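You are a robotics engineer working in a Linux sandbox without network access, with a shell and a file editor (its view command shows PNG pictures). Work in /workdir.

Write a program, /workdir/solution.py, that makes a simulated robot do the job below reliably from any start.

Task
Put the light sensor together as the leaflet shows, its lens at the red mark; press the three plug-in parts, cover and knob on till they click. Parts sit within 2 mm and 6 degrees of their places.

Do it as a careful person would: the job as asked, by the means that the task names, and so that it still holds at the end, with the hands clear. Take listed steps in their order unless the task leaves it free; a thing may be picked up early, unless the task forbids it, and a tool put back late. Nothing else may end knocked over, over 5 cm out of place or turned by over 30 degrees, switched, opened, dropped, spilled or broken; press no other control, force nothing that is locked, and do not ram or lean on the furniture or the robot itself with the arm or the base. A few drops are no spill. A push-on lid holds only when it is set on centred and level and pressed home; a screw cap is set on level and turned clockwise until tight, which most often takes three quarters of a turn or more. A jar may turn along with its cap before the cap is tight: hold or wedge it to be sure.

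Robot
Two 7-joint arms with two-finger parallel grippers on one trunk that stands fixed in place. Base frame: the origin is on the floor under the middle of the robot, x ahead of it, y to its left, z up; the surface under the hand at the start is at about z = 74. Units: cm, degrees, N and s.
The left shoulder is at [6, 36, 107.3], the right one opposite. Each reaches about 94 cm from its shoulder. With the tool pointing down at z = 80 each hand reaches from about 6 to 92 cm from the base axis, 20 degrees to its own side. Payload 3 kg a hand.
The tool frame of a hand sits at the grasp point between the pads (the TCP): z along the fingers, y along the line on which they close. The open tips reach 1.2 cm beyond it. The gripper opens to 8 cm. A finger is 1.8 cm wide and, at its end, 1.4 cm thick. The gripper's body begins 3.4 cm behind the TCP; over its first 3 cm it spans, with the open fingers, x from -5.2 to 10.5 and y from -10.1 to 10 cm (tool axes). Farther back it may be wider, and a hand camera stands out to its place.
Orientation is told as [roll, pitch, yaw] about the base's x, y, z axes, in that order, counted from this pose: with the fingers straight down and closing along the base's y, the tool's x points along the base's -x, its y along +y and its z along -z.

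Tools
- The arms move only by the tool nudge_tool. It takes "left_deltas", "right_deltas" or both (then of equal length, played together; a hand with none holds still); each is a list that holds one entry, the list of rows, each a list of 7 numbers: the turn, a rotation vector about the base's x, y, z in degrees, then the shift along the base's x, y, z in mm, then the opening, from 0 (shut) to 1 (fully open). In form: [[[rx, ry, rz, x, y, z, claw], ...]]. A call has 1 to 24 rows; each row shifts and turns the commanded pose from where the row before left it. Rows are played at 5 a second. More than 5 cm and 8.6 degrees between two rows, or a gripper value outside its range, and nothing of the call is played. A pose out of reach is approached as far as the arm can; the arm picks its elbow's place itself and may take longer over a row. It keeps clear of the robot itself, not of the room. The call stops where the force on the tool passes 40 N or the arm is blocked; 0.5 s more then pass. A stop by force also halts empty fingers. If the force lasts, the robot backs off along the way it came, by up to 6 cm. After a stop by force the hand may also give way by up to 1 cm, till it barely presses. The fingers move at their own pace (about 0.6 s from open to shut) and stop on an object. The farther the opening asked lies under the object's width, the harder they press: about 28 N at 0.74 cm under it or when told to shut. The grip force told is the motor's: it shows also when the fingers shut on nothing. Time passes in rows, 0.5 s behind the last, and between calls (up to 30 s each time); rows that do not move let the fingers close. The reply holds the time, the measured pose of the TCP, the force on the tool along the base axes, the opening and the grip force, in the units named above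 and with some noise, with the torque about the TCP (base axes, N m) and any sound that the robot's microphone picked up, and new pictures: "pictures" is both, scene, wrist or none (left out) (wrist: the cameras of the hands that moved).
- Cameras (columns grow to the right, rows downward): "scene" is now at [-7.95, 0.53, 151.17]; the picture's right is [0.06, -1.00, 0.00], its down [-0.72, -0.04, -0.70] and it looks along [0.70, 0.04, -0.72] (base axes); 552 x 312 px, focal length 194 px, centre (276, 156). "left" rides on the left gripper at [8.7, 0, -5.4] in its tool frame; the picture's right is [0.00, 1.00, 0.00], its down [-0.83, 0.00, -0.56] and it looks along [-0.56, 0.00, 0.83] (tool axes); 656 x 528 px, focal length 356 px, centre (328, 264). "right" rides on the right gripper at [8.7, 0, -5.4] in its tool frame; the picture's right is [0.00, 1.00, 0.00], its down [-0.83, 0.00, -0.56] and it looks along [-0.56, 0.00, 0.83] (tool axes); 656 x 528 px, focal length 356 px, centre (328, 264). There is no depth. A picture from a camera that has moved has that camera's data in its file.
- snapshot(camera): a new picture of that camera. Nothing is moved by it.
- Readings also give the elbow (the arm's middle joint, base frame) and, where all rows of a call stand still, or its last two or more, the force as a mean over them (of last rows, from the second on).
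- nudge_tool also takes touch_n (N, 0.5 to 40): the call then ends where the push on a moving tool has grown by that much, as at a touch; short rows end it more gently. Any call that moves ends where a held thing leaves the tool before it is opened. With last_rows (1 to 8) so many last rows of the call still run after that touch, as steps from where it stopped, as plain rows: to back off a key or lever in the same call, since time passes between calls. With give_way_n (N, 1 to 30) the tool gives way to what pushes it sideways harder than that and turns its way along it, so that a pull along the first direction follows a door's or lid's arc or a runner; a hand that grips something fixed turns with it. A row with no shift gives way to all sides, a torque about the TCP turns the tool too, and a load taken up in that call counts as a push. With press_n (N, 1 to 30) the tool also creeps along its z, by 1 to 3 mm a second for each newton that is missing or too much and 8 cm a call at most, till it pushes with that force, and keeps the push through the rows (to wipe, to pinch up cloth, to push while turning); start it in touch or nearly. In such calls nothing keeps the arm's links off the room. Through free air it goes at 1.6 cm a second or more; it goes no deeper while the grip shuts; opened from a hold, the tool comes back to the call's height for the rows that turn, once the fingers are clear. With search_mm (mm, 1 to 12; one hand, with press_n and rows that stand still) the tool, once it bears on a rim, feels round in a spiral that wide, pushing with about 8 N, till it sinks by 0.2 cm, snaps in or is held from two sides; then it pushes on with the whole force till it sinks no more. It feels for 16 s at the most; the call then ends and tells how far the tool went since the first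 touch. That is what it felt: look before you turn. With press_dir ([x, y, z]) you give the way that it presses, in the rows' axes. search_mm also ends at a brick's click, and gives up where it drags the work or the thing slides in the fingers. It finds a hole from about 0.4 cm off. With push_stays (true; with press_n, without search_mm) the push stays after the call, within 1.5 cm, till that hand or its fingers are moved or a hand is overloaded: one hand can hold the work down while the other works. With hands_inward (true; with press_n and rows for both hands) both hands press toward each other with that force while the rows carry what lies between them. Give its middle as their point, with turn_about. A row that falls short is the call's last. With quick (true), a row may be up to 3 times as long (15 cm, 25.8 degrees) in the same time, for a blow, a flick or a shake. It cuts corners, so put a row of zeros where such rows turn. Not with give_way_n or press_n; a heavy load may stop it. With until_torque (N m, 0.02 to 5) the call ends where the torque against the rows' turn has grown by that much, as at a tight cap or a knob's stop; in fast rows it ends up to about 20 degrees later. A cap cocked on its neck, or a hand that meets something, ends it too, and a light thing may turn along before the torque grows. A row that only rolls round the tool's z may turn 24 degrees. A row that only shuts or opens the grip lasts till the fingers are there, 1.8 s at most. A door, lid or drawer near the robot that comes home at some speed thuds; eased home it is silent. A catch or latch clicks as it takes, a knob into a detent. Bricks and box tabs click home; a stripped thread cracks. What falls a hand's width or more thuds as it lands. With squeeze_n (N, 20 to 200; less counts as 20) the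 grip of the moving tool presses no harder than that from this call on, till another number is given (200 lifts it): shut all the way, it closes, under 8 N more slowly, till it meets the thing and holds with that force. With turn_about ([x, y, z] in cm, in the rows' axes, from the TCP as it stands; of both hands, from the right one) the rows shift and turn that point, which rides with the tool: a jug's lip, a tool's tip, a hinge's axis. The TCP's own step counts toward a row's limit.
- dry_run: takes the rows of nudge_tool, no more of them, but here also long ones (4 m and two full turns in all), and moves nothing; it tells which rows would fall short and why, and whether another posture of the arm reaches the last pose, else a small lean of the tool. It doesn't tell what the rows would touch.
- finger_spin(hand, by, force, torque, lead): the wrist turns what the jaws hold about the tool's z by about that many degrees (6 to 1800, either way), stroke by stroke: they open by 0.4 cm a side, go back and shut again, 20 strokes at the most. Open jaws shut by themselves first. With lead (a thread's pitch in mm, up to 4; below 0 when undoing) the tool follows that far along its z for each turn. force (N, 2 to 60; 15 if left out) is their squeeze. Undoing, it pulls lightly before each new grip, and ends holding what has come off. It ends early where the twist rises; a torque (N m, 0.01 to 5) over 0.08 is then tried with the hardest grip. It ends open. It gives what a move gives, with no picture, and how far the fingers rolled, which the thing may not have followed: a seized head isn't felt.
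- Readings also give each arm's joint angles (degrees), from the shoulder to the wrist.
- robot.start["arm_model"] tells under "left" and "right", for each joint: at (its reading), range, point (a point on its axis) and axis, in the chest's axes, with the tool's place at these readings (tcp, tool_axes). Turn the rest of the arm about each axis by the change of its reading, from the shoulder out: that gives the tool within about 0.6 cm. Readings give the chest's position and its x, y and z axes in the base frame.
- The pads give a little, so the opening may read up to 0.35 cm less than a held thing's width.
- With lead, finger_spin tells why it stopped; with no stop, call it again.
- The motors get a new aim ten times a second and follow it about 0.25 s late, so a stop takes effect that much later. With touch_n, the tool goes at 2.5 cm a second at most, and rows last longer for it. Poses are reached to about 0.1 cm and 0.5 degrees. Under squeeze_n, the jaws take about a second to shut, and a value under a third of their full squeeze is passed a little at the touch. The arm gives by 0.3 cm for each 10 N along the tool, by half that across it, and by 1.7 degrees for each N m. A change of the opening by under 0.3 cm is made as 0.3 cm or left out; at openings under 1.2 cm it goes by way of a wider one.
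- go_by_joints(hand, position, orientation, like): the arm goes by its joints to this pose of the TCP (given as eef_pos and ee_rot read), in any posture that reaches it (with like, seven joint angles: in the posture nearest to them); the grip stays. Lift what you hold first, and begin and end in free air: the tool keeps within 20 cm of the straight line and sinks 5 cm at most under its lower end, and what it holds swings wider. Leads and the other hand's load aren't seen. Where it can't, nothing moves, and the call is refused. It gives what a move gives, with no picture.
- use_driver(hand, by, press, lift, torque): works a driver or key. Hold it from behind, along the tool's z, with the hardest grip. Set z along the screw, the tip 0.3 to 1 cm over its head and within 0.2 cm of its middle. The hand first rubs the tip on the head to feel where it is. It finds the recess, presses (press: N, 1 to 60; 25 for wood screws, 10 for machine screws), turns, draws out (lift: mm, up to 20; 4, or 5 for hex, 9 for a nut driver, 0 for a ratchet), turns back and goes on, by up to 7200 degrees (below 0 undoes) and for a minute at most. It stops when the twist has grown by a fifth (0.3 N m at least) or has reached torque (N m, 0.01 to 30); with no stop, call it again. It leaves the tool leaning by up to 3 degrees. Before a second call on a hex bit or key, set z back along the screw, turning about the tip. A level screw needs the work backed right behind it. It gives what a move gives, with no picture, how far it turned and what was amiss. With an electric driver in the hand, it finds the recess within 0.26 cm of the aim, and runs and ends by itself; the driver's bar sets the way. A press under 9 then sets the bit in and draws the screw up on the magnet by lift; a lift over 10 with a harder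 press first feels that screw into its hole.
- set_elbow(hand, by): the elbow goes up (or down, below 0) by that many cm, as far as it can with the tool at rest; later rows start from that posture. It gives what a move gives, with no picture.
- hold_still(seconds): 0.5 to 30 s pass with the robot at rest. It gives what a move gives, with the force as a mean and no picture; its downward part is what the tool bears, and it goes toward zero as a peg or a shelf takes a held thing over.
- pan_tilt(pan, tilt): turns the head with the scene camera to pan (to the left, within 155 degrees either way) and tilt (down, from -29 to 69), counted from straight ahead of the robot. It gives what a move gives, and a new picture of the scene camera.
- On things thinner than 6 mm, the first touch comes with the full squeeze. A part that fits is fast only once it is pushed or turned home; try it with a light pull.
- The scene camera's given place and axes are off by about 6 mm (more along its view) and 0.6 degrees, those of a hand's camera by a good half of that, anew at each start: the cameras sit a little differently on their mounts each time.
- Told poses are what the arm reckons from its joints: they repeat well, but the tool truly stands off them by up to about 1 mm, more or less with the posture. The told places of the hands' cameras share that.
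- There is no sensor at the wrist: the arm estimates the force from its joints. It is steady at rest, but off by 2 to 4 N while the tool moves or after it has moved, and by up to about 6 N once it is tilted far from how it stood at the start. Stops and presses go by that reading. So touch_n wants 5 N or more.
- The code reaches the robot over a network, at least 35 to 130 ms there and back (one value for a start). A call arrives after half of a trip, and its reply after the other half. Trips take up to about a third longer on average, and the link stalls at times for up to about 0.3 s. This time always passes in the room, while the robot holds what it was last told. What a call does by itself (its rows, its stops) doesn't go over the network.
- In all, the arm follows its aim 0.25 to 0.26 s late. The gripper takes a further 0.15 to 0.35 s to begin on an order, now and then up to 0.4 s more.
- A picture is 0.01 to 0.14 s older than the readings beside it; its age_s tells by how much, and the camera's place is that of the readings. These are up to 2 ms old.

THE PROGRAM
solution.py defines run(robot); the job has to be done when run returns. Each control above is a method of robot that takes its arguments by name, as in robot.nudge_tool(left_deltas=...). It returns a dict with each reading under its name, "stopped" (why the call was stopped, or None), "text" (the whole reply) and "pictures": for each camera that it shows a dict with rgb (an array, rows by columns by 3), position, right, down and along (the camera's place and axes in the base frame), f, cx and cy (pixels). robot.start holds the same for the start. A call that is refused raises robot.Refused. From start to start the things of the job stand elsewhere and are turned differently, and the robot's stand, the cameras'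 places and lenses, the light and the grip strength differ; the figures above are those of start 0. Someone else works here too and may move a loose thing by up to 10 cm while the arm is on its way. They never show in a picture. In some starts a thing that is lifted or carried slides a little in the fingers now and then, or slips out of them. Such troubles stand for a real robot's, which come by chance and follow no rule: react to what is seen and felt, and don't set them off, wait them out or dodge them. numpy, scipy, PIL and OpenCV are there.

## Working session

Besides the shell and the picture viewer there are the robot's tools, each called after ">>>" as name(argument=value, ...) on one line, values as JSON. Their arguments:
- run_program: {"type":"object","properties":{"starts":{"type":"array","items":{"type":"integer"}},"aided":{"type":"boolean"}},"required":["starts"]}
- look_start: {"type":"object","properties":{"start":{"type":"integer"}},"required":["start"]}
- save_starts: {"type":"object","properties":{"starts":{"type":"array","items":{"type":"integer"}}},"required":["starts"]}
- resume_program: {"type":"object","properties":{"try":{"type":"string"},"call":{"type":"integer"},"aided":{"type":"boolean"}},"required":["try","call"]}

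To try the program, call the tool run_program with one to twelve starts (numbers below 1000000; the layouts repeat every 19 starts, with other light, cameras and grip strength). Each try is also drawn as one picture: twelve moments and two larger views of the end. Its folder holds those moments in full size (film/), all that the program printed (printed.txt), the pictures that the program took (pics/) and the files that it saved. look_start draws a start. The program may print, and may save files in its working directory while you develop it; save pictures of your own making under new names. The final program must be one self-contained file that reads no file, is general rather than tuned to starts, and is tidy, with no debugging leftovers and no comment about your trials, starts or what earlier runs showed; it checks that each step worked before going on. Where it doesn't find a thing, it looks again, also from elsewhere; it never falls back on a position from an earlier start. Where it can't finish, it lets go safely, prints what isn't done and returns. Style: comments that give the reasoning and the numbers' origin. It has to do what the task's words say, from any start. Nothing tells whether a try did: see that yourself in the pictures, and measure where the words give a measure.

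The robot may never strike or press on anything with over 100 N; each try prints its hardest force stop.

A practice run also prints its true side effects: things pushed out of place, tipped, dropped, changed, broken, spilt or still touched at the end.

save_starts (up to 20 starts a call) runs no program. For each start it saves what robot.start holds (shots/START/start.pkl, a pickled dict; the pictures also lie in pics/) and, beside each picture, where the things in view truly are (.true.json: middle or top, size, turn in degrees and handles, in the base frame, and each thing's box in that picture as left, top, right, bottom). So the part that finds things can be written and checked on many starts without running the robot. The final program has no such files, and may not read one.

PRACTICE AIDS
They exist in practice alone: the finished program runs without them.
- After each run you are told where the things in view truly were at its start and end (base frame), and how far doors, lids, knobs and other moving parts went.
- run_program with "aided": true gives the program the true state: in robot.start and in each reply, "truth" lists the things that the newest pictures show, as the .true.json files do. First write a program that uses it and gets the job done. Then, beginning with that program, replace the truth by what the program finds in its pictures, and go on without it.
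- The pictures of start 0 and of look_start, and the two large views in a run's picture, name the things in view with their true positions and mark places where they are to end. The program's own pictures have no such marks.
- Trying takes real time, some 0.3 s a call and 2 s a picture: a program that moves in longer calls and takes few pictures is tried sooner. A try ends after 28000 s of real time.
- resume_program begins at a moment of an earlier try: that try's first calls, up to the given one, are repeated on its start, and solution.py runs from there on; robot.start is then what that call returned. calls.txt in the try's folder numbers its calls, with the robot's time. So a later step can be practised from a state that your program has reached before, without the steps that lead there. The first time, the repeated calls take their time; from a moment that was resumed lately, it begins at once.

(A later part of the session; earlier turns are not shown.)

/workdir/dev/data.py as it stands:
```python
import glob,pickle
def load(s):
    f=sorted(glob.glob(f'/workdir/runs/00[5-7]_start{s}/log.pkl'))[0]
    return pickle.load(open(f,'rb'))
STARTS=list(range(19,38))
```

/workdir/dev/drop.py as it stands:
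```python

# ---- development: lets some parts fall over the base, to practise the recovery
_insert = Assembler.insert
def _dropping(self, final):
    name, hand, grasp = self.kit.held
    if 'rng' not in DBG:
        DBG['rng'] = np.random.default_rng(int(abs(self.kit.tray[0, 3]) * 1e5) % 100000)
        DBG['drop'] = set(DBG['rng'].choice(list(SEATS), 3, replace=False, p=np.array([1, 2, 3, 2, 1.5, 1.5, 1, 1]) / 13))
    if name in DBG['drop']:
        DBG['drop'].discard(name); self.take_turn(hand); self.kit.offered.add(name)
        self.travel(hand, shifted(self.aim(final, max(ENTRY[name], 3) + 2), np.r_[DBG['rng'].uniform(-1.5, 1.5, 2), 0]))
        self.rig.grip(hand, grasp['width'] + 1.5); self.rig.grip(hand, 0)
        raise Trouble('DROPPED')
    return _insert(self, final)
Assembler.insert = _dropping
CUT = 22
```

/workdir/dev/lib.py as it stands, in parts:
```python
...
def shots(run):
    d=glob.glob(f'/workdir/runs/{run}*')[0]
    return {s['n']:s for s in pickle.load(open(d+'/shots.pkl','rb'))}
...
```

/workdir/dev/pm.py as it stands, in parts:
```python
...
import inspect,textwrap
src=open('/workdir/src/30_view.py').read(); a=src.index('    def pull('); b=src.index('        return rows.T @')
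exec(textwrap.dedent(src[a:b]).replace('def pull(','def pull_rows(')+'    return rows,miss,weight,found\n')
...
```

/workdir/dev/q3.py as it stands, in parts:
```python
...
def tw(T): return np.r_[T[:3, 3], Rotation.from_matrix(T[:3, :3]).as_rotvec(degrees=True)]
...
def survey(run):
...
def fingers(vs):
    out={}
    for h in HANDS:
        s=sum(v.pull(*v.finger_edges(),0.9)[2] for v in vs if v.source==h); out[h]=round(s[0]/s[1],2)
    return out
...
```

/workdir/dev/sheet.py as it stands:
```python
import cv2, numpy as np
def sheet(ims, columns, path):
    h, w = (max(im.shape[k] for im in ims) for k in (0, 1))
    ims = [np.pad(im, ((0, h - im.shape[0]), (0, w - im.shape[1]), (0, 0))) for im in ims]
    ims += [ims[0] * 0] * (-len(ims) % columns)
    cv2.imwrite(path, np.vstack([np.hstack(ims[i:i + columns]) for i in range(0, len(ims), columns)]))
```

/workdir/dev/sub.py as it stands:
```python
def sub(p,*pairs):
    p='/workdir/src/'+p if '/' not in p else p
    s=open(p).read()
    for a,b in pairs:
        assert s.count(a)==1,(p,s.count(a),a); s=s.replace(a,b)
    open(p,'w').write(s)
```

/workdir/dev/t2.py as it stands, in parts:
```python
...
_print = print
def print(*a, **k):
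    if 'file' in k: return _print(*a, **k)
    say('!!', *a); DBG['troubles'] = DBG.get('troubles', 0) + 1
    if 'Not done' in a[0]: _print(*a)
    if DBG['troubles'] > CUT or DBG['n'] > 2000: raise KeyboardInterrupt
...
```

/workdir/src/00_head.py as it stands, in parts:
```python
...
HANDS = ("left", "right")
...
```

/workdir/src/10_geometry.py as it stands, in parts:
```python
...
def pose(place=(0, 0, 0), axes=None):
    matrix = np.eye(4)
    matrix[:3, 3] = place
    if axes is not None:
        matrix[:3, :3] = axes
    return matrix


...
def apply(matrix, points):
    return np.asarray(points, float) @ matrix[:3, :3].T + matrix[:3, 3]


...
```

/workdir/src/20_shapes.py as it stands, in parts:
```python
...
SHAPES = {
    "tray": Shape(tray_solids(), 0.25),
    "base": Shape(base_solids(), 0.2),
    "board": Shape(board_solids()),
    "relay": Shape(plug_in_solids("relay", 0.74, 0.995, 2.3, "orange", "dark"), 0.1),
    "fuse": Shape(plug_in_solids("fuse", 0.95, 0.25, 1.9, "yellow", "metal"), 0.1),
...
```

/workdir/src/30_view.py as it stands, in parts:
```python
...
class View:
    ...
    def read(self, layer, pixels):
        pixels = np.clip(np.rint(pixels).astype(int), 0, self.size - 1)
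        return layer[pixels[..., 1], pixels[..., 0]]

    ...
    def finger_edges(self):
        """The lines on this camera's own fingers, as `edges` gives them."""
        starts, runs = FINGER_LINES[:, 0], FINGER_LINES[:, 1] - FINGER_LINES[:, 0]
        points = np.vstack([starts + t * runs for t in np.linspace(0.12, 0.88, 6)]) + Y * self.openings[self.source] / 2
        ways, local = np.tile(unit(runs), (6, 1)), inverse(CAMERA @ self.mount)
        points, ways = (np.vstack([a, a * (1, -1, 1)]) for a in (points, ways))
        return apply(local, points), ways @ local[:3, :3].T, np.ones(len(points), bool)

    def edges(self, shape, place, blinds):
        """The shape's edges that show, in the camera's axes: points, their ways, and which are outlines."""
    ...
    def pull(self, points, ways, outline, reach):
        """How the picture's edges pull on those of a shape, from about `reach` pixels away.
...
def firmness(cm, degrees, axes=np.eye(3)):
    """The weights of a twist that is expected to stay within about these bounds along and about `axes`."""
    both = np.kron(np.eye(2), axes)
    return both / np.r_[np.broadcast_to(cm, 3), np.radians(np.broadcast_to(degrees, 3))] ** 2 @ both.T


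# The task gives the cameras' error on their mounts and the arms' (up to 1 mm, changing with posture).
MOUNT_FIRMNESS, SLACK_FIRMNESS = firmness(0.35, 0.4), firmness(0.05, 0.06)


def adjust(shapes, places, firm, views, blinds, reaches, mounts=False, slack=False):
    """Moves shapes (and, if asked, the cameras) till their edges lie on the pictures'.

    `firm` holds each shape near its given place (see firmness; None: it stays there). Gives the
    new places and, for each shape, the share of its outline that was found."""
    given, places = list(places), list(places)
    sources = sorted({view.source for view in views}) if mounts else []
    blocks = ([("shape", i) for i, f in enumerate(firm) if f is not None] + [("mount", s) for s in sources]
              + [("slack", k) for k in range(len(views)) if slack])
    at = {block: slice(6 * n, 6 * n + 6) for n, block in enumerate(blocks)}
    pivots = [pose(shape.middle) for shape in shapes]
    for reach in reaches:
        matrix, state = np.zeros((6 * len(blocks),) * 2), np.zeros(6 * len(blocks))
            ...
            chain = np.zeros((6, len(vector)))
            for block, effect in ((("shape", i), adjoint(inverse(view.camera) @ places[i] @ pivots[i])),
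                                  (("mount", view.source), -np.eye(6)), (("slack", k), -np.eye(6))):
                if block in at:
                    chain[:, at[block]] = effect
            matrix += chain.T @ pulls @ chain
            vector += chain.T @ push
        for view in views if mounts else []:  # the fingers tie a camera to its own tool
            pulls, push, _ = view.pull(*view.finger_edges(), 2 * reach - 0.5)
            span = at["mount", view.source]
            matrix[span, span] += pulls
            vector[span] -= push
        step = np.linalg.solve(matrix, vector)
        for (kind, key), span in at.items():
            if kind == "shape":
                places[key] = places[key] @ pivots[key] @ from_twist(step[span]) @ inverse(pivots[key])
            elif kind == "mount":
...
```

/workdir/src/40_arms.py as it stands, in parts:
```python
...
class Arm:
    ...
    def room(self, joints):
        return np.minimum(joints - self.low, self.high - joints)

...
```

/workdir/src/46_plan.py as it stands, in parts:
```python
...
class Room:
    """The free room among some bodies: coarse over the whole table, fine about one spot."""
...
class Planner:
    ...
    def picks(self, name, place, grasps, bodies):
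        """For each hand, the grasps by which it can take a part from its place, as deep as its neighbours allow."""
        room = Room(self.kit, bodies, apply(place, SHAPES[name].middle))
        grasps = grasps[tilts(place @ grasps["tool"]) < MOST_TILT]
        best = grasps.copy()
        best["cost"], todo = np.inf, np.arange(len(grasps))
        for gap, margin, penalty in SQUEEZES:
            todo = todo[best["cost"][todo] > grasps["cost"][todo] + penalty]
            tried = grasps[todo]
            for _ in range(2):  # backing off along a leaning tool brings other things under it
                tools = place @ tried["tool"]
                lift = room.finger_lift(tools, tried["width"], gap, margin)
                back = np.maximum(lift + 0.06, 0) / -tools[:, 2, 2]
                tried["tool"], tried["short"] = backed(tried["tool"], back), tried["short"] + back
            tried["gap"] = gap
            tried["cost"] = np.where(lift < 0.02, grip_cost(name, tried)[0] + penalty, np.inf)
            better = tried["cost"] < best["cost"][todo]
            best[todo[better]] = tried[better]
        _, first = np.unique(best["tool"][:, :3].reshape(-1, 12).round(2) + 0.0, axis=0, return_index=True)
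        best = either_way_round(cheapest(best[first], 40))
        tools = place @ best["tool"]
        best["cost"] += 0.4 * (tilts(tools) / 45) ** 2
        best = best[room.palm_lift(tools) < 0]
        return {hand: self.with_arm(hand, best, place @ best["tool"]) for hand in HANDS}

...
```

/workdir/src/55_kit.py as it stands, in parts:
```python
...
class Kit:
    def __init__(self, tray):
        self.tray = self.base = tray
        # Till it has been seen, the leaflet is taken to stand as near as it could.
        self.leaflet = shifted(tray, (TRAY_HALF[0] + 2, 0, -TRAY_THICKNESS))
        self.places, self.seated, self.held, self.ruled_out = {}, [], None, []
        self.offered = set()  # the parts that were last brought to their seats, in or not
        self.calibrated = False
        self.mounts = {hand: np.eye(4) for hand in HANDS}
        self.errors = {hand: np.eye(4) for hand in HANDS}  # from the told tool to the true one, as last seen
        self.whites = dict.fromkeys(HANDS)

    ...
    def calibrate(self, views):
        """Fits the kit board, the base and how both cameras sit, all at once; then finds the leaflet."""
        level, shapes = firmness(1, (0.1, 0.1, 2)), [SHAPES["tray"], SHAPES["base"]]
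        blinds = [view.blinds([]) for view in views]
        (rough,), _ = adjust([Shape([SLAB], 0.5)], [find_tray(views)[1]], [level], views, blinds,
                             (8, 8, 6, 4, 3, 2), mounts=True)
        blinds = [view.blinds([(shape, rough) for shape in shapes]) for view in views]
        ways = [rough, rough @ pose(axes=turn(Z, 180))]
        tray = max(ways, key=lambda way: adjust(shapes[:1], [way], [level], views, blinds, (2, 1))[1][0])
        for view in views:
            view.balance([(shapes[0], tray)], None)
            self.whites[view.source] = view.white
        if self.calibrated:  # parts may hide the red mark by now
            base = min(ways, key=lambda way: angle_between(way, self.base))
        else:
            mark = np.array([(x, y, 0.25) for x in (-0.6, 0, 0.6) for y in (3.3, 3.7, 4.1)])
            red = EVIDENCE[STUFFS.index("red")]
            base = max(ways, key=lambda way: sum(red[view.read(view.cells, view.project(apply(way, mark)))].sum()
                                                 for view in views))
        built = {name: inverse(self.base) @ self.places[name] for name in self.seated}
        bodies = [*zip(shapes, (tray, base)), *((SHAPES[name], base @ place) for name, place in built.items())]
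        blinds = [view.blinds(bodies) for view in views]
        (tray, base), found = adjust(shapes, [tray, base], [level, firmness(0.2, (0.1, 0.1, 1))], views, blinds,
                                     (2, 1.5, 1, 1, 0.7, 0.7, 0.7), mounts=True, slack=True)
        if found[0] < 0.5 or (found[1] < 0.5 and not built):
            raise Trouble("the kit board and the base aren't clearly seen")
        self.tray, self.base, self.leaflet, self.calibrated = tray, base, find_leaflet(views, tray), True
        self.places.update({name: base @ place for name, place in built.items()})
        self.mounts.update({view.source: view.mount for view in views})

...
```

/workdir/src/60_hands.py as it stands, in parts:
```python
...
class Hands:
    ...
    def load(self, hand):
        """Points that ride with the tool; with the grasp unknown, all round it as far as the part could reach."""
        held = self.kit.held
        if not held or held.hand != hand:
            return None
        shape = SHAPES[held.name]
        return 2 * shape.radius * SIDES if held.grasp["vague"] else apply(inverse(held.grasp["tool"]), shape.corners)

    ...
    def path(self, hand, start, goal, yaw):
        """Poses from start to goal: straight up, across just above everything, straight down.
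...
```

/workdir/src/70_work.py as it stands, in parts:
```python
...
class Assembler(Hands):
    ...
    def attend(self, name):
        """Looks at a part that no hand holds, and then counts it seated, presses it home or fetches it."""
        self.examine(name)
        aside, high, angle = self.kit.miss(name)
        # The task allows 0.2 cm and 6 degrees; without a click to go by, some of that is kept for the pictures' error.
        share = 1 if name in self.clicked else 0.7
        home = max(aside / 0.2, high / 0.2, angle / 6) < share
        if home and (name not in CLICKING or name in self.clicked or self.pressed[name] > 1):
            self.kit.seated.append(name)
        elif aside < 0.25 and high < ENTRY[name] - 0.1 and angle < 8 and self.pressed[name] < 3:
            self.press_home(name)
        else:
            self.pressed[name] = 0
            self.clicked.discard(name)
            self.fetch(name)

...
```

```bash
cd /workdir; cp -r src dev/src_020; python - <<'E'
exec(open('/workdir/dev/sub.py').read())
sub('30_view.py',
("""# The task gives the cameras' error on their mounts and the arms' (up to 1 mm, changing with posture).
MOUNT_FIRMNESS, SLACK_FIRMNESS = firmness(0.35, 0.4), firmness(0.05, 0.06)
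""","""# The task gives the cameras' error on their mounts and the arms' (up to 1 mm, changing with posture).
MOUNT_FIRMNESS, SLACK_FIRMNESS = firmness((0.3, 0.3, 0.55), 0.4), firmness(0.05, 0.06)


def rough_mount(views):
    \"\"\"How a camera sits, to about a pixel: the shift that lays most of the lines on its own fingers on edges.

    The fingers have many edges side by side, so all shifts up to three times the usual error are tried.\"\"\"
    points, ways, _ = views[0].finger_edges()
    across, open_sight, best = np.arange(-0.9, 0.9, 0.05), np.full(views[0].size[::-1], np.inf), (-np.inf, None)
    for along in np.arange(-1.7, 1.7, 0.1):
        shifts = np.array(list(itertools.product(across, across, [along])))
        support = sum(view.support(points - shifts[:, None], ways, open_sight) for view in views)
        best = max(best, (support.max(), shifts[support.argmax()]), key=lambda option: option[0])
    return views[0].mount @ pose(best[1])
"""),
("view.pull(*view.finger_edges(), 2 * reach - 0.5)","view.pull(*view.finger_edges(), min(2 * reach - 0.5, 1.5))"))
sub('55_kit.py',
("""        level, shapes = firmness(1, (0.1, 0.1, 2)), [SHAPES["tray"], SHAPES["base"]]
""","""        level, shapes = firmness(1, (0.1, 0.1, 2)), [SHAPES["tray"], SHAPES["base"]]
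        for hand in {view.source for view in views} - set(self.mounts):
            own = [view for view in views if view.source == hand]
            mount = rough_mount(own)
            for view in own:
                view.mount = mount
"""),
("self.mounts = {hand: np.eye(4) for hand in HANDS}","self.mounts = {}  # how each hand's camera sits, once it has been measured"))
E
grep -n "mounts\[" src/*.py; cat dev/sub.py
```

```text
src/55_kit.py:83:        view = View(reading, hand, self.mounts[hand])
src/60_hands.py:157:                    views.append(View(self.rig.picture(hand), hand, self.kit.mounts[hand]))
def sub(p,*pairs):
    p='/workdir/src/'+p if '/' not in p else p
    s=open(p).read()
    for a,b in pairs:
        assert s.count(a)==1,(p,s.count(a),a); s=s.replace(a,b)
    open(p,'w').write(s)
```

```bash
cd /workdir; python - <<'E'
exec(open('/workdir/dev/sub.py').read())
sub('55_kit.py',
("""        for hand in {view.source for view in views} - set(self.mounts):
            own = [view for view in views if view.source == hand]
            mount = rough_mount(own)
            for view in own:
                view.mount = mount
""","""        mounts = {hand: rough_mount([view for view in views if view.source == hand])
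                  for hand in {view.source for view in views}}
        for view in views:
            view.mount = mounts[view.source]
"""),
("self.mounts = {}  # how each hand's camera sits, once it has been measured","self.mounts = {hand: np.eye(4) for hand in HANDS}"))
E
cat > dev/q4.py <<'E'
from q3 import *
import lib
runs=[d[14:] for d in sorted(glob.glob('/workdir/runs/01[689]_*')+glob.glob('/workdir/runs/02[01]_*'))]
for run in runs[int(sys.argv[1])::2]:
    vs=survey(run); t=time.time(); R={h:rough_mount([v for v in vs if v.source==h]) for h in HANDS}; t=time.time()-t
    k=Kit(np.eye(4)); k.calibrate(vs); f=fingers(vs)
    old=pickle.load(open(f'/workdir/runs/{run}/shots.pkl','rb')) if os.path.exists(f'/workdir/runs/{run}/shots.pkl') else None
    d=lambda h: np.abs(tw(k.mounts[h])-tw([s for s in old if s['hand']==h][0]['mount']))[:3].max() if old else -1
    print(run,*[f"{h[0]} rough {np.abs(R[h][:3,3]-k.mounts[h][:3,3]).max():.2f} f {f[h]:.2f} old {d(h):.2f}" for h in HANDS],f'z {k.tray[2,3]:.2f} {t:.1f}s',flush=True)
E
cd dev; (python q4.py 0 > q4a.txt &  python q4.py 1 > q4b.txt; wait); sort q4a.txt q4b.txt
```

```text
016_start38 l rough 0.04 f 0.76 old 0.01 r rough 0.04 f 0.64 old 0.01 z 74.77 5.8s
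016_start39 l rough 0.05 f 0.66 old 0.01 r rough 0.08 f 0.71 old 0.01 z 74.78 6.2s
016_start40 l rough 0.04 f 0.69 old 0.01 r rough 0.06 f 0.60 old 0.01 z 74.79 5.7s
016_start41 l rough 0.03 f 0.72 old 0.00 r rough 0.06 f 0.66 old 0.00 z 74.78 6.0s
016_start42 l rough 0.03 f 0.75 old 0.01 r rough 0.06 f 0.70 old 0.01 z 74.78 6.5s
016_start43 l rough 0.06 f 0.74 old 0.01 r rough 0.03 f 0.72 old 0.01 z 74.76 6.5s
016_start44 l rough 0.03 f 0.74 old 0.00 r rough 0.04 f 0.73 old 0.00 z 74.80 5.6s
016_start45 l rough 0.09 f 0.72 old 0.01 r rough 0.04 f 0.70 old 0.01 z 74.69 6.5s
016_start46 l rough 0.08 f 0.72 old 0.01 r rough 0.08 f 0.66 old 0.01 z 74.77 5.9s
016_start47 l rough 0.05 f 0.70 old 0.01 r rough 0.05 f 0.67 old 0.01 z 74.83 5.0s
018_start48 l rough 0.04 f 0.76 old 0.00 r rough 0.08 f 0.66 old 0.00 z 74.80 6.9s
018_start49 l rough 0.05 f 0.70 old 0.00 r rough 0.07 f 0.67 old 0.00 z 74.80 5.0s
018_start50 l rough 0.05 f 0.69 old 0.01 r rough 0.19 f 0.60 old 0.10 z 74.67 5.1s
018_start51 l rough 0.06 f 0.73 old 0.01 r rough 0.07 f 0.67 old 0.01 z 74.80 6.8s
018_start52 l rough 0.05 f 0.74 old 0.01 r rough 0.01 f 0.64 old 0.01 z 74.79 7.1s
018_start53 l rough 0.06 f 0.75 old 0.00 r rough 0.07 f 0.72 old 0.00 z 74.80 6.2s
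018_start54 l rough 0.03 f 0.71 old 0.01 r rough 0.06 f 0.71 old 0.01 z 74.82 6.7s
018_start55 l rough 0.06 f 0.78 old 0.01 r rough 0.07 f 0.73 old 0.01 z 74.57 6.2s
018_start56 l rough 0.04 f 0.71 old 0.01 r rough 0.04 f 0.71 old 0.01 z 74.74 5.9s
018_start60 l rough 0.07 f 0.73 old 0.00 r rough 0.05 f 0.76 old 0.00 z 74.82 6.8s
019_start57 l rough 0.08 f 0.76 old 0.01 r rough 0.06 f 0.71 old 0.01 z 74.76 5.0s
019_start58 l rough 0.05 f 0.65 old 0.01 r rough 0.05 f 0.68 old 0.01 z 74.78 6.7s
019_start59 l rough 0.02 f 0.73 old 0.01 r rough 0.06 f 0.66 old 0.01 z 74.78 7.1s
019_start61 l rough 0.08 f 0.63 old 0.00 r rough 0.06 f 0.71 old 0.00 z 74.79 5.1s
019_start62 l rough 0.03 f 0.73 old 0.01 r rough 0.08 f 0.72 old 0.01 z 74.80 5.0s
019_start63 l rough 0.05 f 0.76 old 0.00 r rough 0.05 f 0.63 old 0.00 z 74.81 5.8s
019_start64 l rough 0.04 f 0.72 old 0.00 r rough 0.09 f 0.71 old 0.00 z 74.78 7.3s
019_start65 l rough 0.04 f 0.71 old 0.01 r rough 0.03 f 0.71 old 0.01 z 74.79 6.3s
020_start66 l rough 0.05 f 0.65 old -1.00 r rough 0.05 f 0.71 old -1.00 z 74.73 5.5s
020_start67 l rough 0.03 f 0.71 old -1.00 r rough 0.06 f 0.74 old -1.00 z 74.81 6.1s
020_start68 l rough 0.04 f 0.76 old -1.00 r rough 0.05 f 0.78 old -1.00 z 74.78 6.3s
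020_start69 l rough 0.04 f 0.72 old -1.00 r rough 0.06 f 0.77 old -1.00 z 74.78 5.5s
020_start70 l rough 0.01 f 0.76 old -1.00 r rough 0.07 f 0.74 old -1.00 z 74.79 5.7s
020_start71 l rough 0.06 f 0.70 old -1.00 r rough 0.01 f 0.69 old -1.00 z 74.75 5.6s
020_start72 l rough 0.04 f 0.73 old -1.00 r rough 0.08 f 0.73 old -1.00 z 74.73 6.3s
020_start73 l rough 0.03 f 0.68 old -1.00 r rough 0.05 f 0.69 old -1.00 z 74.78 4.8s
020_start74 l rough 0.04 f 0.67 old -1.00 r rough 0.05 f 0.67 old -1.00 z 74.78 5.6s
020_start75 l rough 0.02 f 0.75 old -1.00 r rough 0.07 f 0.69 old -1.00 z 74.77 6.8s
021_start68 l rough 0.04 f 0.76 old 0.00 r rough 0.04 f 0.78 old 0.00 z 74.78 5.1s
021_start71 l rough 0.06 f 0.70 old 0.01 r rough 0.01 f 0.70 old 0.01 z 74.75 6.3s
021_start76 l rough 0.06 f 0.71 old 0.00 r rough 0.07 f 0.66 old 0.00 z 74.79 4.8s
021_start77 l rough 0.09 f 0.76 old 0.01 r rough 0.07 f 0.64 old 0.01 z 74.82 6.3s
021_start78 l rough 0.03 f 0.69 old 0.29 r rough 0.03 f 0.63 old 0.01 z 74.81 4.6s
021_start79 l rough 0.08 f 0.71 old 0.00 r rough 0.09 f 0.65 old 0.00 z 74.74 5.0s
021_start80 l rough 0.06 f 0.74 old 0.00 r rough 0.06 f 0.67 old 0.00 z 74.80 4.7s
021_start81 l rough 0.04 f 0.71 old 0.01 r rough 0.07 f 0.67 old 0.01 z 74.77 5.3s
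021_start82 l rough 0.07 f 0.74 old 0.00 r rough 0.07 f 0.70 old 0.00 z 74.78 5.1s
021_start83 l rough 0.07 f 0.75 old 0.00 r rough 0.03 f 0.65 old 0.00 z 74.78 5.7s
021_start84 l rough 0.07 f 0.72 old 0.00 r rough 0.03 f 0.73 old 0.00 z 74.80 4.7s
```

```bash
cd /workdir/dev; cat > q5.py <<'E'
from q3 import *
import lib
_adj=lib.adjust; L={}
def adj(*a,**k):
    r=_adj(*a,**k)
    if k.get('slack') and k.get('mounts'): L['found']=r[1]
    return r
lib.adjust=adj
for run in sys.argv[1:]:
    for sc in (0.985,0.9925,1,1.0075,1.015):
        vs=survey(run)
        for v in vs: v.focal*=sc
        k=Kit(np.eye(4)); k.calibrate(vs); f=fingers(vs)
        print(run,sc,round(vs[0].focal/sc,1),round(vs[-1].focal/sc,1),*[f"{h[0]} z {k.mounts[h][2,3]:.2f} f {f[h]:.2f} sl {np.mean([v.slack[2] for v in vs if v.source==h]):.2f}" for h in HANDS],f'z {k.tray[2,3]:.2f}',L['found'].round(3),flush=True)
E
(python q5.py 018_start50 016_start45 > q4a.txt &  python q5.py 018_start55 021_start80 > q4b.txt; wait); cat q4a.txt q4b.txt; grep -h "err" ../runs/018_start55/log.txt | grep refit | cut -c1-110 | head -8
```

```text
018_start50 0.985 355.7 355.7 l z 0.43 f 0.69 sl 0.10 r z -0.76 f 0.76 sl -0.03 z 74.78 [0.72 0.73]
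018_start50 0.9925 355.7 355.7 l z 0.37 f 0.70 sl 0.07 r z -0.83 f 0.75 sl -0.07 z 74.70 [0.74 0.76]
018_start50 1 355.7 355.7 l z 0.31 f 0.69 sl 0.04 r z -1.00 f 0.60 sl -0.06 z 74.67 [0.75 0.77]
018_start50 1.0075 355.7 355.7 l z 0.25 f 0.69 sl -0.01 r z -1.15 f 0.58 sl -0.05 z 74.62 [0.74 0.77]
018_start50 1.015 355.7 355.7 l z 0.19 f 0.67 sl -0.05 r z -1.27 f 0.53 sl -0.05 z 74.55 [0.72 0.76]
016_start45 0.985 355.7 355.7 l z -0.75 f 0.74 sl -0.01 r z -0.15 f 0.69 sl 0.10 z 74.84 [0.7  0.75]
016_start45 0.9925 355.7 355.7 l z -0.82 f 0.73 sl -0.04 r z -0.21 f 0.70 sl 0.07 z 74.77 [0.72 0.77]
016_start45 1 355.7 355.7 l z -0.90 f 0.72 sl -0.08 r z -0.28 f 0.70 sl 0.04 z 74.69 [0.72 0.77]
016_start45 1.0075 355.7 355.7 l z -0.97 f 0.69 sl -0.12 r z -0.34 f 0.70 sl 0.00 z 74.61 [0.71 0.77]
016_start45 1.015 355.7 355.7 l z -1.22 f 0.54 sl -0.04 r z -0.41 f 0.68 sl -0.07 z 74.59 [0.69 0.75]
018_start55 0.985 355.7 355.7 l z -0.74 f 0.78 sl 0.02 r z -0.34 f 0.72 sl 0.13 z 74.71 [0.75 0.74]
018_start55 0.9925 355.7 355.7 l z -0.81 f 0.78 sl -0.02 r z -0.40 f 0.72 sl 0.09 z 74.64 [0.75 0.75]
018_start55 1 355.7 355.7 l z -0.88 f 0.78 sl -0.06 r z -0.47 f 0.73 sl 0.07 z 74.57 [0.75 0.75]
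018_start55 1.0075 355.7 355.7 l z -0.96 f 0.78 sl -0.10 r z -0.53 f 0.72 sl 0.05 z 74.50 [0.75 0.78]
018_start55 1.015 355.7 355.7 l z -1.03 f 0.76 sl -0.14 r z -0.60 f 0.71 sl 0.02 z 74.42 [0.72 0.77]
021_start80 0.985 355.7 355.7 l z 0.37 f 0.73 sl 0.12 r z -0.14 f 0.66 sl 0.04 z 74.96 [0.68 0.72]
021_start80 0.9925 355.7 355.7 l z 0.31 f 0.74 sl 0.09 r z -0.21 f 0.67 sl 0.01 z 74.88 [0.69 0.73]
021_start80 1 355.7 355.7 l z 0.25 f 0.74 sl 0.05 r z -0.28 f 0.67 sl -0.03 z 74.80 [0.69 0.74]
021_start80 1.0075 355.7 355.7 l z 0.19 f 0.74 sl 0.02 r z -0.35 f 0.66 sl -0.07 z 74.71 [0.67 0.74]
021_start80 1.015 355.7 355.7 l z 0.13 f 0.73 sl -0.02 r z -0.42 f 0.65 sl -0.10 z 74.63 [0.65 0.74]
 43 refit board True [65.26 16.56 77.15] t7 (err [-0.04 -0.04 -0.25] t7) 0.73/0.72/1.00 0.50/0.48/0.55 
 76 refit board True [63.99  3.96 77.47] t0 (err [-0.01 -0.04 -0.23] t0) edges 0.63/0.65 [0.03 0.01 0.15]
 87 refit relay True [71.2  -6.85 75.33] t90 (err [ 0.   -0.05 -0.17] t90) 0.76/0.75/1.00 0.48/0.34/0.38 
169 refit relay True [64.02  6.41 76.69] t0 (err [-0.08  0.01 -0.31] t0) edges 0.82/0.85 [0.03 0.01 0.25]
182 refit fuse True [ 73.31 -14.18  74.84] t90 (err [ 0.01  0.02 -0.26] t90) 0.80/0.71/1.00 0.51/0.54/0.48 
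265 refit fuse True [63.99  2.44 76.54] t0 (err [-0.11 -0.16 -0.26] t0) edges 0.61/0.76 [0.03 0.05 0.19]
278 refit plug True [ 76.38 -12.81  74.34] t90 (err [ 0.08 -0.01 -0.16] t90) 0.77/0.65/1.00 0.33/0.49/0.34 
309 refit plug True [ 47.96 -12.72  74.35] t90 (err [-0.14 -0.02 -0.15] t90) 0.65/0.58/1.00 0.35/0.33/0.39 
```

```bash
cd /workdir; for r in 018_start55 018_start50; do echo $r; grep -h "PICK\|hold\|HAND_OVER" runs/$r/log.txt | awk '/PICK/{printf "\n%s %s %s:", $3,$4,$5} /HAND_OVER/{printf " |"} /hold/{n=split($0,a,"err"); m=split(a[2],b," "); printf " %s", b[m]}'; echo; grep "probe.*F8\|push" runs/$r/log.txt | cut -c1-70; done
```

```text
018_start55

board left : -0.28] -0.23] -0.2]
relay right : -0.25] | -0.19] -0.11] -0.23] -0.17]
fuse right : -0.19] | -0.26] -0.31] -0.26] -0.27]
plug right :
plug left : -0.17] | -0.26] -0.18] -0.18] -0.09]
lens panel left: -0.15] | -0.15] -0.15] ] -0.27]
socket panel right: -0.16] -0.12] -0.12]
cover left : -0.17] -0.24] -0.21]
knob left : -0.31] -0.26] -0.27]
 65   probe left 1.06 F8 left 0.14 drift [ 0.04  0.02 -0.  ]  [-0.6, 0
152   probe left 0.88 F8 left 0.35 drift [-0.02  0.03  0.  ] stop [-0.
158   push left way 0.20 True moved [ 0.03  0.01 -0.14] maxF 22.8 [-0.
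247   probe left 0.96 F8 left 0.22 drift [ 0.04  0.04 -0.  ] stop [-0.
254   push left way 0.07 True moved [ 0.05 -0.02 -0.18] maxF 22.1 [0.8
368   probe right 0.95 F8 left 0.40 drift [-0.    0.02  0.  ] stop [1.
375   push right way 0.25 True moved [ 0.   -0.02 -0.16] maxF 22.6 [1.
464   probe right 2.29 F8 left 0.20 drift [-0.03  0.03  0.  ]  [0.5, -
529   probe right 2.29 F8 left 0.20 drift [ 0.06  0.07 -0.  ]  [-1.0, 
584   probe left 2.73 F8 left 0.27 drift [ 0.06  0.08 -0.  ]  [-3.5, 1
588   push left way 0.12 True moved [ 0.   -0.01 -0.1 ] maxF 16.9 [-3.
656   probe left 1.13 F8 left 0.19 drift [ 0.01  0.05 -0.  ]  [-0.7, 0
661   push left way 0.04 True moved [-0.03 -0.02 -0.11] maxF 17.4 [0.2
018_start50

board left : -0.12] ] -0.18]
relay left : -0.14]
relay left : -0.15] | -0.14] -0.22] ] -0.15]
fuse right : -0.17] | -0.28] ] -0.25] -0.26]
plug right :
plug left : ] |
plug left : -0.15] | -0.13] -0.25] ] -0.19]
lens panel left: -0.05] | -0.08] -0.21] -0.17] -0.13]
socket panel left: -0.08] -0.09] -0.18]
cover right : -0.22] -0.18] -0.13]
knob right : -0.21] -0.13] -0.15]
 77   probe left 1.09 F8 left 0.20 drift [ 0.1   0.08 -0.  ]  [-1.4, -
181   probe right 0.91 F8 left 0.30 drift [ 0.02  0.05 -0.  ]  [-1.3, 
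187   push right way 0.15 True moved [ 0.    0.05 -0.12] maxF 20.1 [1.
270   probe left 0.99 F8 left 0.23 drift [ 0.04 -0.03  0.  ] stop [0.0
277   push left way 0.08 True moved [-0.02  0.   -0.12] maxF 22.8 [0.6
412   probe right 0.96 F8 left 0.35 drift [-0.02  0.09  0.  ] stop [-0
419   push right way 0.20 True moved [-0.05 -0.01 -0.14] maxF 22.9 [1.
508   probe right 3.88 F8 left 0.19 drift [-0.04  0.01  0.  ]  [-0.3, 
574   probe left 3.76 F8 left 0.17 drift [ 0.06  0.01 -0.  ]  [-1.6, 0
623   probe right 2.80 F8 left 1.35 drift [-0.01  0.09  0.  ] stop [-0
634   push right way 1.20 True moved [-0.07  0.1  -1.16] maxF 17.1 [-0
685   probe right 1.19 F8 left 0.25 drift [-0.06  0.06  0.  ]  [-2.3, 
690   push right way 0.10 True moved [-0.05  0.01 -0.1 ] maxF 19.4 [-0
```

```bash
cd /workdir; python - <<'E'
exec(open('/workdir/dev/sub.py').read())
sub('46_plan.py',
("""        room = Room(self.kit, bodies, apply(place, SHAPES[name].middle))
        grasps = grasps[tilts""","""        room = Room(self.kit, bodies, apply(place, SHAPES[name].middle))
        # On the part's own footing a closing finger just slides, but on anything higher it would catch,
        # so that counts as taller by the arm's error.
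        footing = apply(place, SHAPES[name].corners)[:, 2].min()
        room.fine.heights += np.float32(0.1) * (room.fine.heights > footing + 0.15)
        grasps = grasps[tilts"""))
sub('70_work.py',
("""            self.kit.seated.append(name)
""","""            self.kit.seated.append(name)
            print(f"{name}: in its place" + (", with a click" if name in self.clicked else ""))
"""))
sub('/workdir/dev/tail.py',
("""    if 'file' in k: return _print(*a, **k)
""","""    if 'file' in k: return _print(*a, **k)
    if 'in its place' in a[0]: return
"""))
E
cat dev/tail.py dev/drop.py > dev/t2.py; cd dev; tail -25 ks.py; (for s in 19 21 23 25 27 29 31 33 35 37; do python ks.py $s; done > k1.txt 2>&1 & for s in 20 22 24 26 28 30 32 34 36; do python ks.py $s; done > k2.txt 2>&1; wait); cut -c1-200 k1.txt k2.txt | grep -v "in its place"
```

```text
    def g(self,*a,**k):
        if before: before(self,*a,**k)
        r=f(self,*a,**k)
        if after: after(self,r,*a,**k)
        return r
    setattr(cls,name,g)
wrap(Assembler,'close_on',before=lambda s,h,n,p,g:s.rig.robot.width.update({h:g['width']}))
def fall(s,r):
    n=s.last; P=s.kit.places[n]; k=np.abs(P[2,:3]).argmax()
    if n in PANELS or n=='fuse': k=1
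    up=P[:3,k]*np.sign(P[2,k]+1e-9)
    if not (n=='socket panel' and P[2,1]>0):
        P=turned_about(P,s.kit.middle(n),Rotation.align_vectors([Z],[up])[0].as_matrix())
    c=apply(P,SHAPES[n].corners); s.kit.places[n]=shifted(P,-Z*(c[:,2]-ground(s.kit.tray,c)).min())
wrap(Assembler,'put_down',before=lambda s:(setattr(s,'last',s.kit.held.name),OUT.append('down')),after=fall)
def gd(name,g): return f"{'xyz'[np.abs(g['clamp'][:3,1]).argmax()]}{g['width']:.1f}c{grip_cost(name,np.array([g]))[0][0]:.2f}g{g['gap']:.2f}"
wrap(Planner,'route',after=lambda s,r,name,holds,b:len(holds)==2 and OUT.append('--' if r is None else f"{r.cost:.1f}{'' if r.meeting is None else 'H'}"+(f"({r.hand[0]} {gd(name,r.grasp)}>{gd(name,r.final)} s{r.final['short']:.1f})" if verbose else '')))
wrap(Assembler,'pick',before=lambda s,n,h,g:OUT.append(('pinch ' if g['vague'] else '')+n[:3]) if g['vague'] or n!=s.cur else None)
wrap(Assembler,'install',before=lambda s,n:(setattr(s,'cur',n),OUT.append('|'+n[:2].upper())))
_p=print
def print(*a,**k): OUT.append('['+a[0].split(': ')[-1][:40]+']')
for s in [int(a) for a in sys.argv[1:] if a!='v'] or STARTS:
    t0=time.time(); st,T,B,L,pl=pickle.load(open('/workdir/dev/worlds.pkl','rb'))[s]; OUT=[]; R=Robot(st); k=Kit(T); k.base,k.leaflet,k.places=B,L,pl
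    rig=Rig(R); rig.now=R.reading(); W=Assembler(rig,k); done=list(itertools.takewhile(W.install,SEATS)); W.stand_clear()
    _p(s,'OK' if len(done)==8 else 'FAIL',' '.join(OUT)[:900],dict(R.n),f'{R.worst:.0f} wall{R.wall:.0f} {time.time()-t0:.0f}s',flush=True)
Still running in the background as job /tmp/bash_jobs.1000/dd9f6aba5d94 (pid 8488).
```

```bash
cd /workdir/dev; cat /tmp/bash_jobs.1000/dd9f6aba5d94/stderr; cat k1.txt k2.txt | sed 's/\[in its place[^]]*\]//g; s/{.*}//' | sort -n | cut -c1-230
```

```text
19 OK |BO 0.3  |RE 1.7H  |FU 3.8H  |PL 2.3H  |LE 2.9H  |SO 1.8H  |CO 0.3  |KN 0.6   9 wall12 52s
20 OK |BO 0.3  |RE 1.7H  |FU 3.8H  |PL 2.1H  |LE 2.6H  |SO 1.3  |CO 0.4  |KN 0.5   9 wall15 45s
21 OK |BO 0.3  |RE -- down 2.0H  |FU -- down 3.6H  |PL 2.2H  |LE 2.5H  |SO 1.2  |CO 0.2  |KN 0.5   9 wall17 64s
22 OK |BO 0.3  |RE 1.8H  |FU soc down -- pinch fus down 3.6H  |PL 2.6H  |LE 2.7H  |SO 2.0H  |CO 0.3  |KN 0.5   9 wall16 65s
23 OK |BO 0.3  |RE -- down 1.8H  |FU 5.2H  |PL 2.2H  |LE 1.7  |SO -- down 1.8H  |CO 0.3  |KN 0.5   9 wall6 80s
24 OK |BO 0.3  |RE 2.1H  |FU -- pinch fus down 3.6H  |PL 1.9H  |LE 0.8  |SO 0.5  |CO 0.3  |KN 0.5   9 wall8 52s
25 OK |BO 0.3  |RE 2.0H  |FU 4.2H  |PL 2.1H  |LE 2.7H  |SO -- pinch soc down 1.8H  |CO 0.2  |KN 3.7H   9 wall5 109s
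26 OK |BO 0.3  |RE -- down 2.0H  |FU 4.4H  |PL 2.1H  |LE 0.9  |SO 1.2  |CO 0.3  |KN 0.5   9 wall5 51s
27 OK |BO 0.3  |RE -- down 2.0H  |FU 3.6H  |PL 2.2H  |LE 2.8H  |SO 1.8H  |CO 0.3  |KN 0.5   9 wall7 56s
28 OK |BO 0.3  |RE 3.5H  |FU 3.7H  |PL 2.1H  |LE 4.1H  |SO 1.3  |CO 0.3  |KN 0.5   9 wall20 44s
29 OK |BO 0.3  |RE 1.7H  |FU -- pinch fus down 3.6H  |PL 2.3H  |LE 2.7H  |SO 1.1  |CO 0.3  |KN 0.5   9 wall16 59s
30 OK |BO 0.3  |RE -- down 1.7H  |FU 3.6H  |PL 2.7H [the right arm can't reach there] 2.9H [the right arm can't reach there] 5.5H down 2.2H  |LE 5.1H  |SO 2.9H  |CO 0.3  |KN 0.5   9 wall13 59s
31 OK |BO 0.3  |RE 1.7H  |FU 3.6H  |PL -- pinch plu down 2.0H  |LE 2.6H  |SO 0.5  |CO 0.3  |KN 0.6   9 wall10 54s
32 OK |BO 0.3  |RE 2.6H  |FU 4.0H  |PL 2.1H  |LE 0.8  |SO 1.8H  |CO 0.3  |KN 0.8   9 wall13 42s
33 OK |BO 0.4  |RE -- down 1.8H  |FU -- down 3.5H  |PL 3.8H  |LE 2.7H  |SO 1.1  |CO 0.3  |KN 0.5   9 wall6 50s
34 OK |BO 0.3  |RE -- down 1.8H  |FU -- down 3.7H  |PL 3.9H  |LE 4.1H  |SO 1.8H  |CO 0.2  |KN 0.5   9 wall7 74s
35 OK |BO 0.3  |RE 2.1H  |FU -- down 3.6H  |PL -- pinch plu down 2.1H  |LE 2.5H  |SO 2.9H  |CO 0.3  |KN 0.5   9 wall12 56s
36 OK |BO 0.3  |RE 2.5H  |FU 3.6H  |PL -- pinch plu down 2.1H  |LE 2.8H  |SO 1.3  |CO 0.2  |KN 0.5   9 wall7 59s
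37 OK |BO 0.3  |RE 1.8H  |FU 5.4H  |PL 2.4H  |LE 2.5H  |SO 1.9H  |CO 0.3  |KN 0.5   9 wall14 50s
```

```bash
cd /workdir && cat dev/mk.sh && dev/mk.sh && wc -l solution.py && awk 'length>120{print FILENAME": "FNR": "length}' solution.py; diff dev/final_020.py solution.py; python -c "import ast;ast.parse(open('solution.py').read())"
```

```text
#!/bin/bash
cat /workdir/src/*.py "$@" > /workdir/solution.py
2410 solution.py
598c598,611
< MOUNT_FIRMNESS, SLACK_FIRMNESS = firmness(0.35, 0.4), firmness(0.05, 0.06)
---
> MOUNT_FIRMNESS, SLACK_FIRMNESS = firmness((0.3, 0.3, 0.55), 0.4), firmness(0.05, 0.06)
> 
> 
> def rough_mount(views):
>     """How a camera sits, to about a pixel: the shift that lays most of the lines on its own fingers on edges.
> 
>     The fingers have many edges side by side, so all shifts up to three times the usual error are tried."""
>     points, ways, _ = views[0].finger_edges()
>     across, open_sight, best = np.arange(-0.9, 0.9, 0.05), np.full(views[0].size[::-1], np.inf), (-np.inf, None)
>     for along in np.arange(-1.7, 1.7, 0.1):
>         shifts = np.array(list(itertools.product(across, across, [along])))
>         support = sum(view.support(points - shifts[:, None], ways, open_sight) for view in views)
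>         best = max(best, (support.max(), shifts[support.argmax()]), key=lambda option: option[0])
>     return views[0].mount @ pose(best[1])
635c648
<             pulls, push, _ = view.pull(*view.finger_edges(), 2 * reach - 0.5)
---
>             pulls, push, _ = view.pull(*view.finger_edges(), min(2 * reach - 0.5, 1.5))
1317a1331,1334
>         # On the part's own footing a closing finger just slides, but on anything higher it would catch,
>         # so that counts as taller by the arm's error.
>         footing = apply(place, SHAPES[name].corners)[:, 2].min()
>         room.fine.heights += np.float32(0.1) * (room.fine.heights > footing + 0.15)
1632a1650,1653
>         mounts = {hand: rough_mount([view for view in views if view.source == hand])
>                   for hand in {view.source for view in views}}
>         for view in views:
>             view.mount = mounts[view.source]
2322a2344
>             print(f"{name}: in its place" + (", with a click" if name in self.clicked else ""))
```

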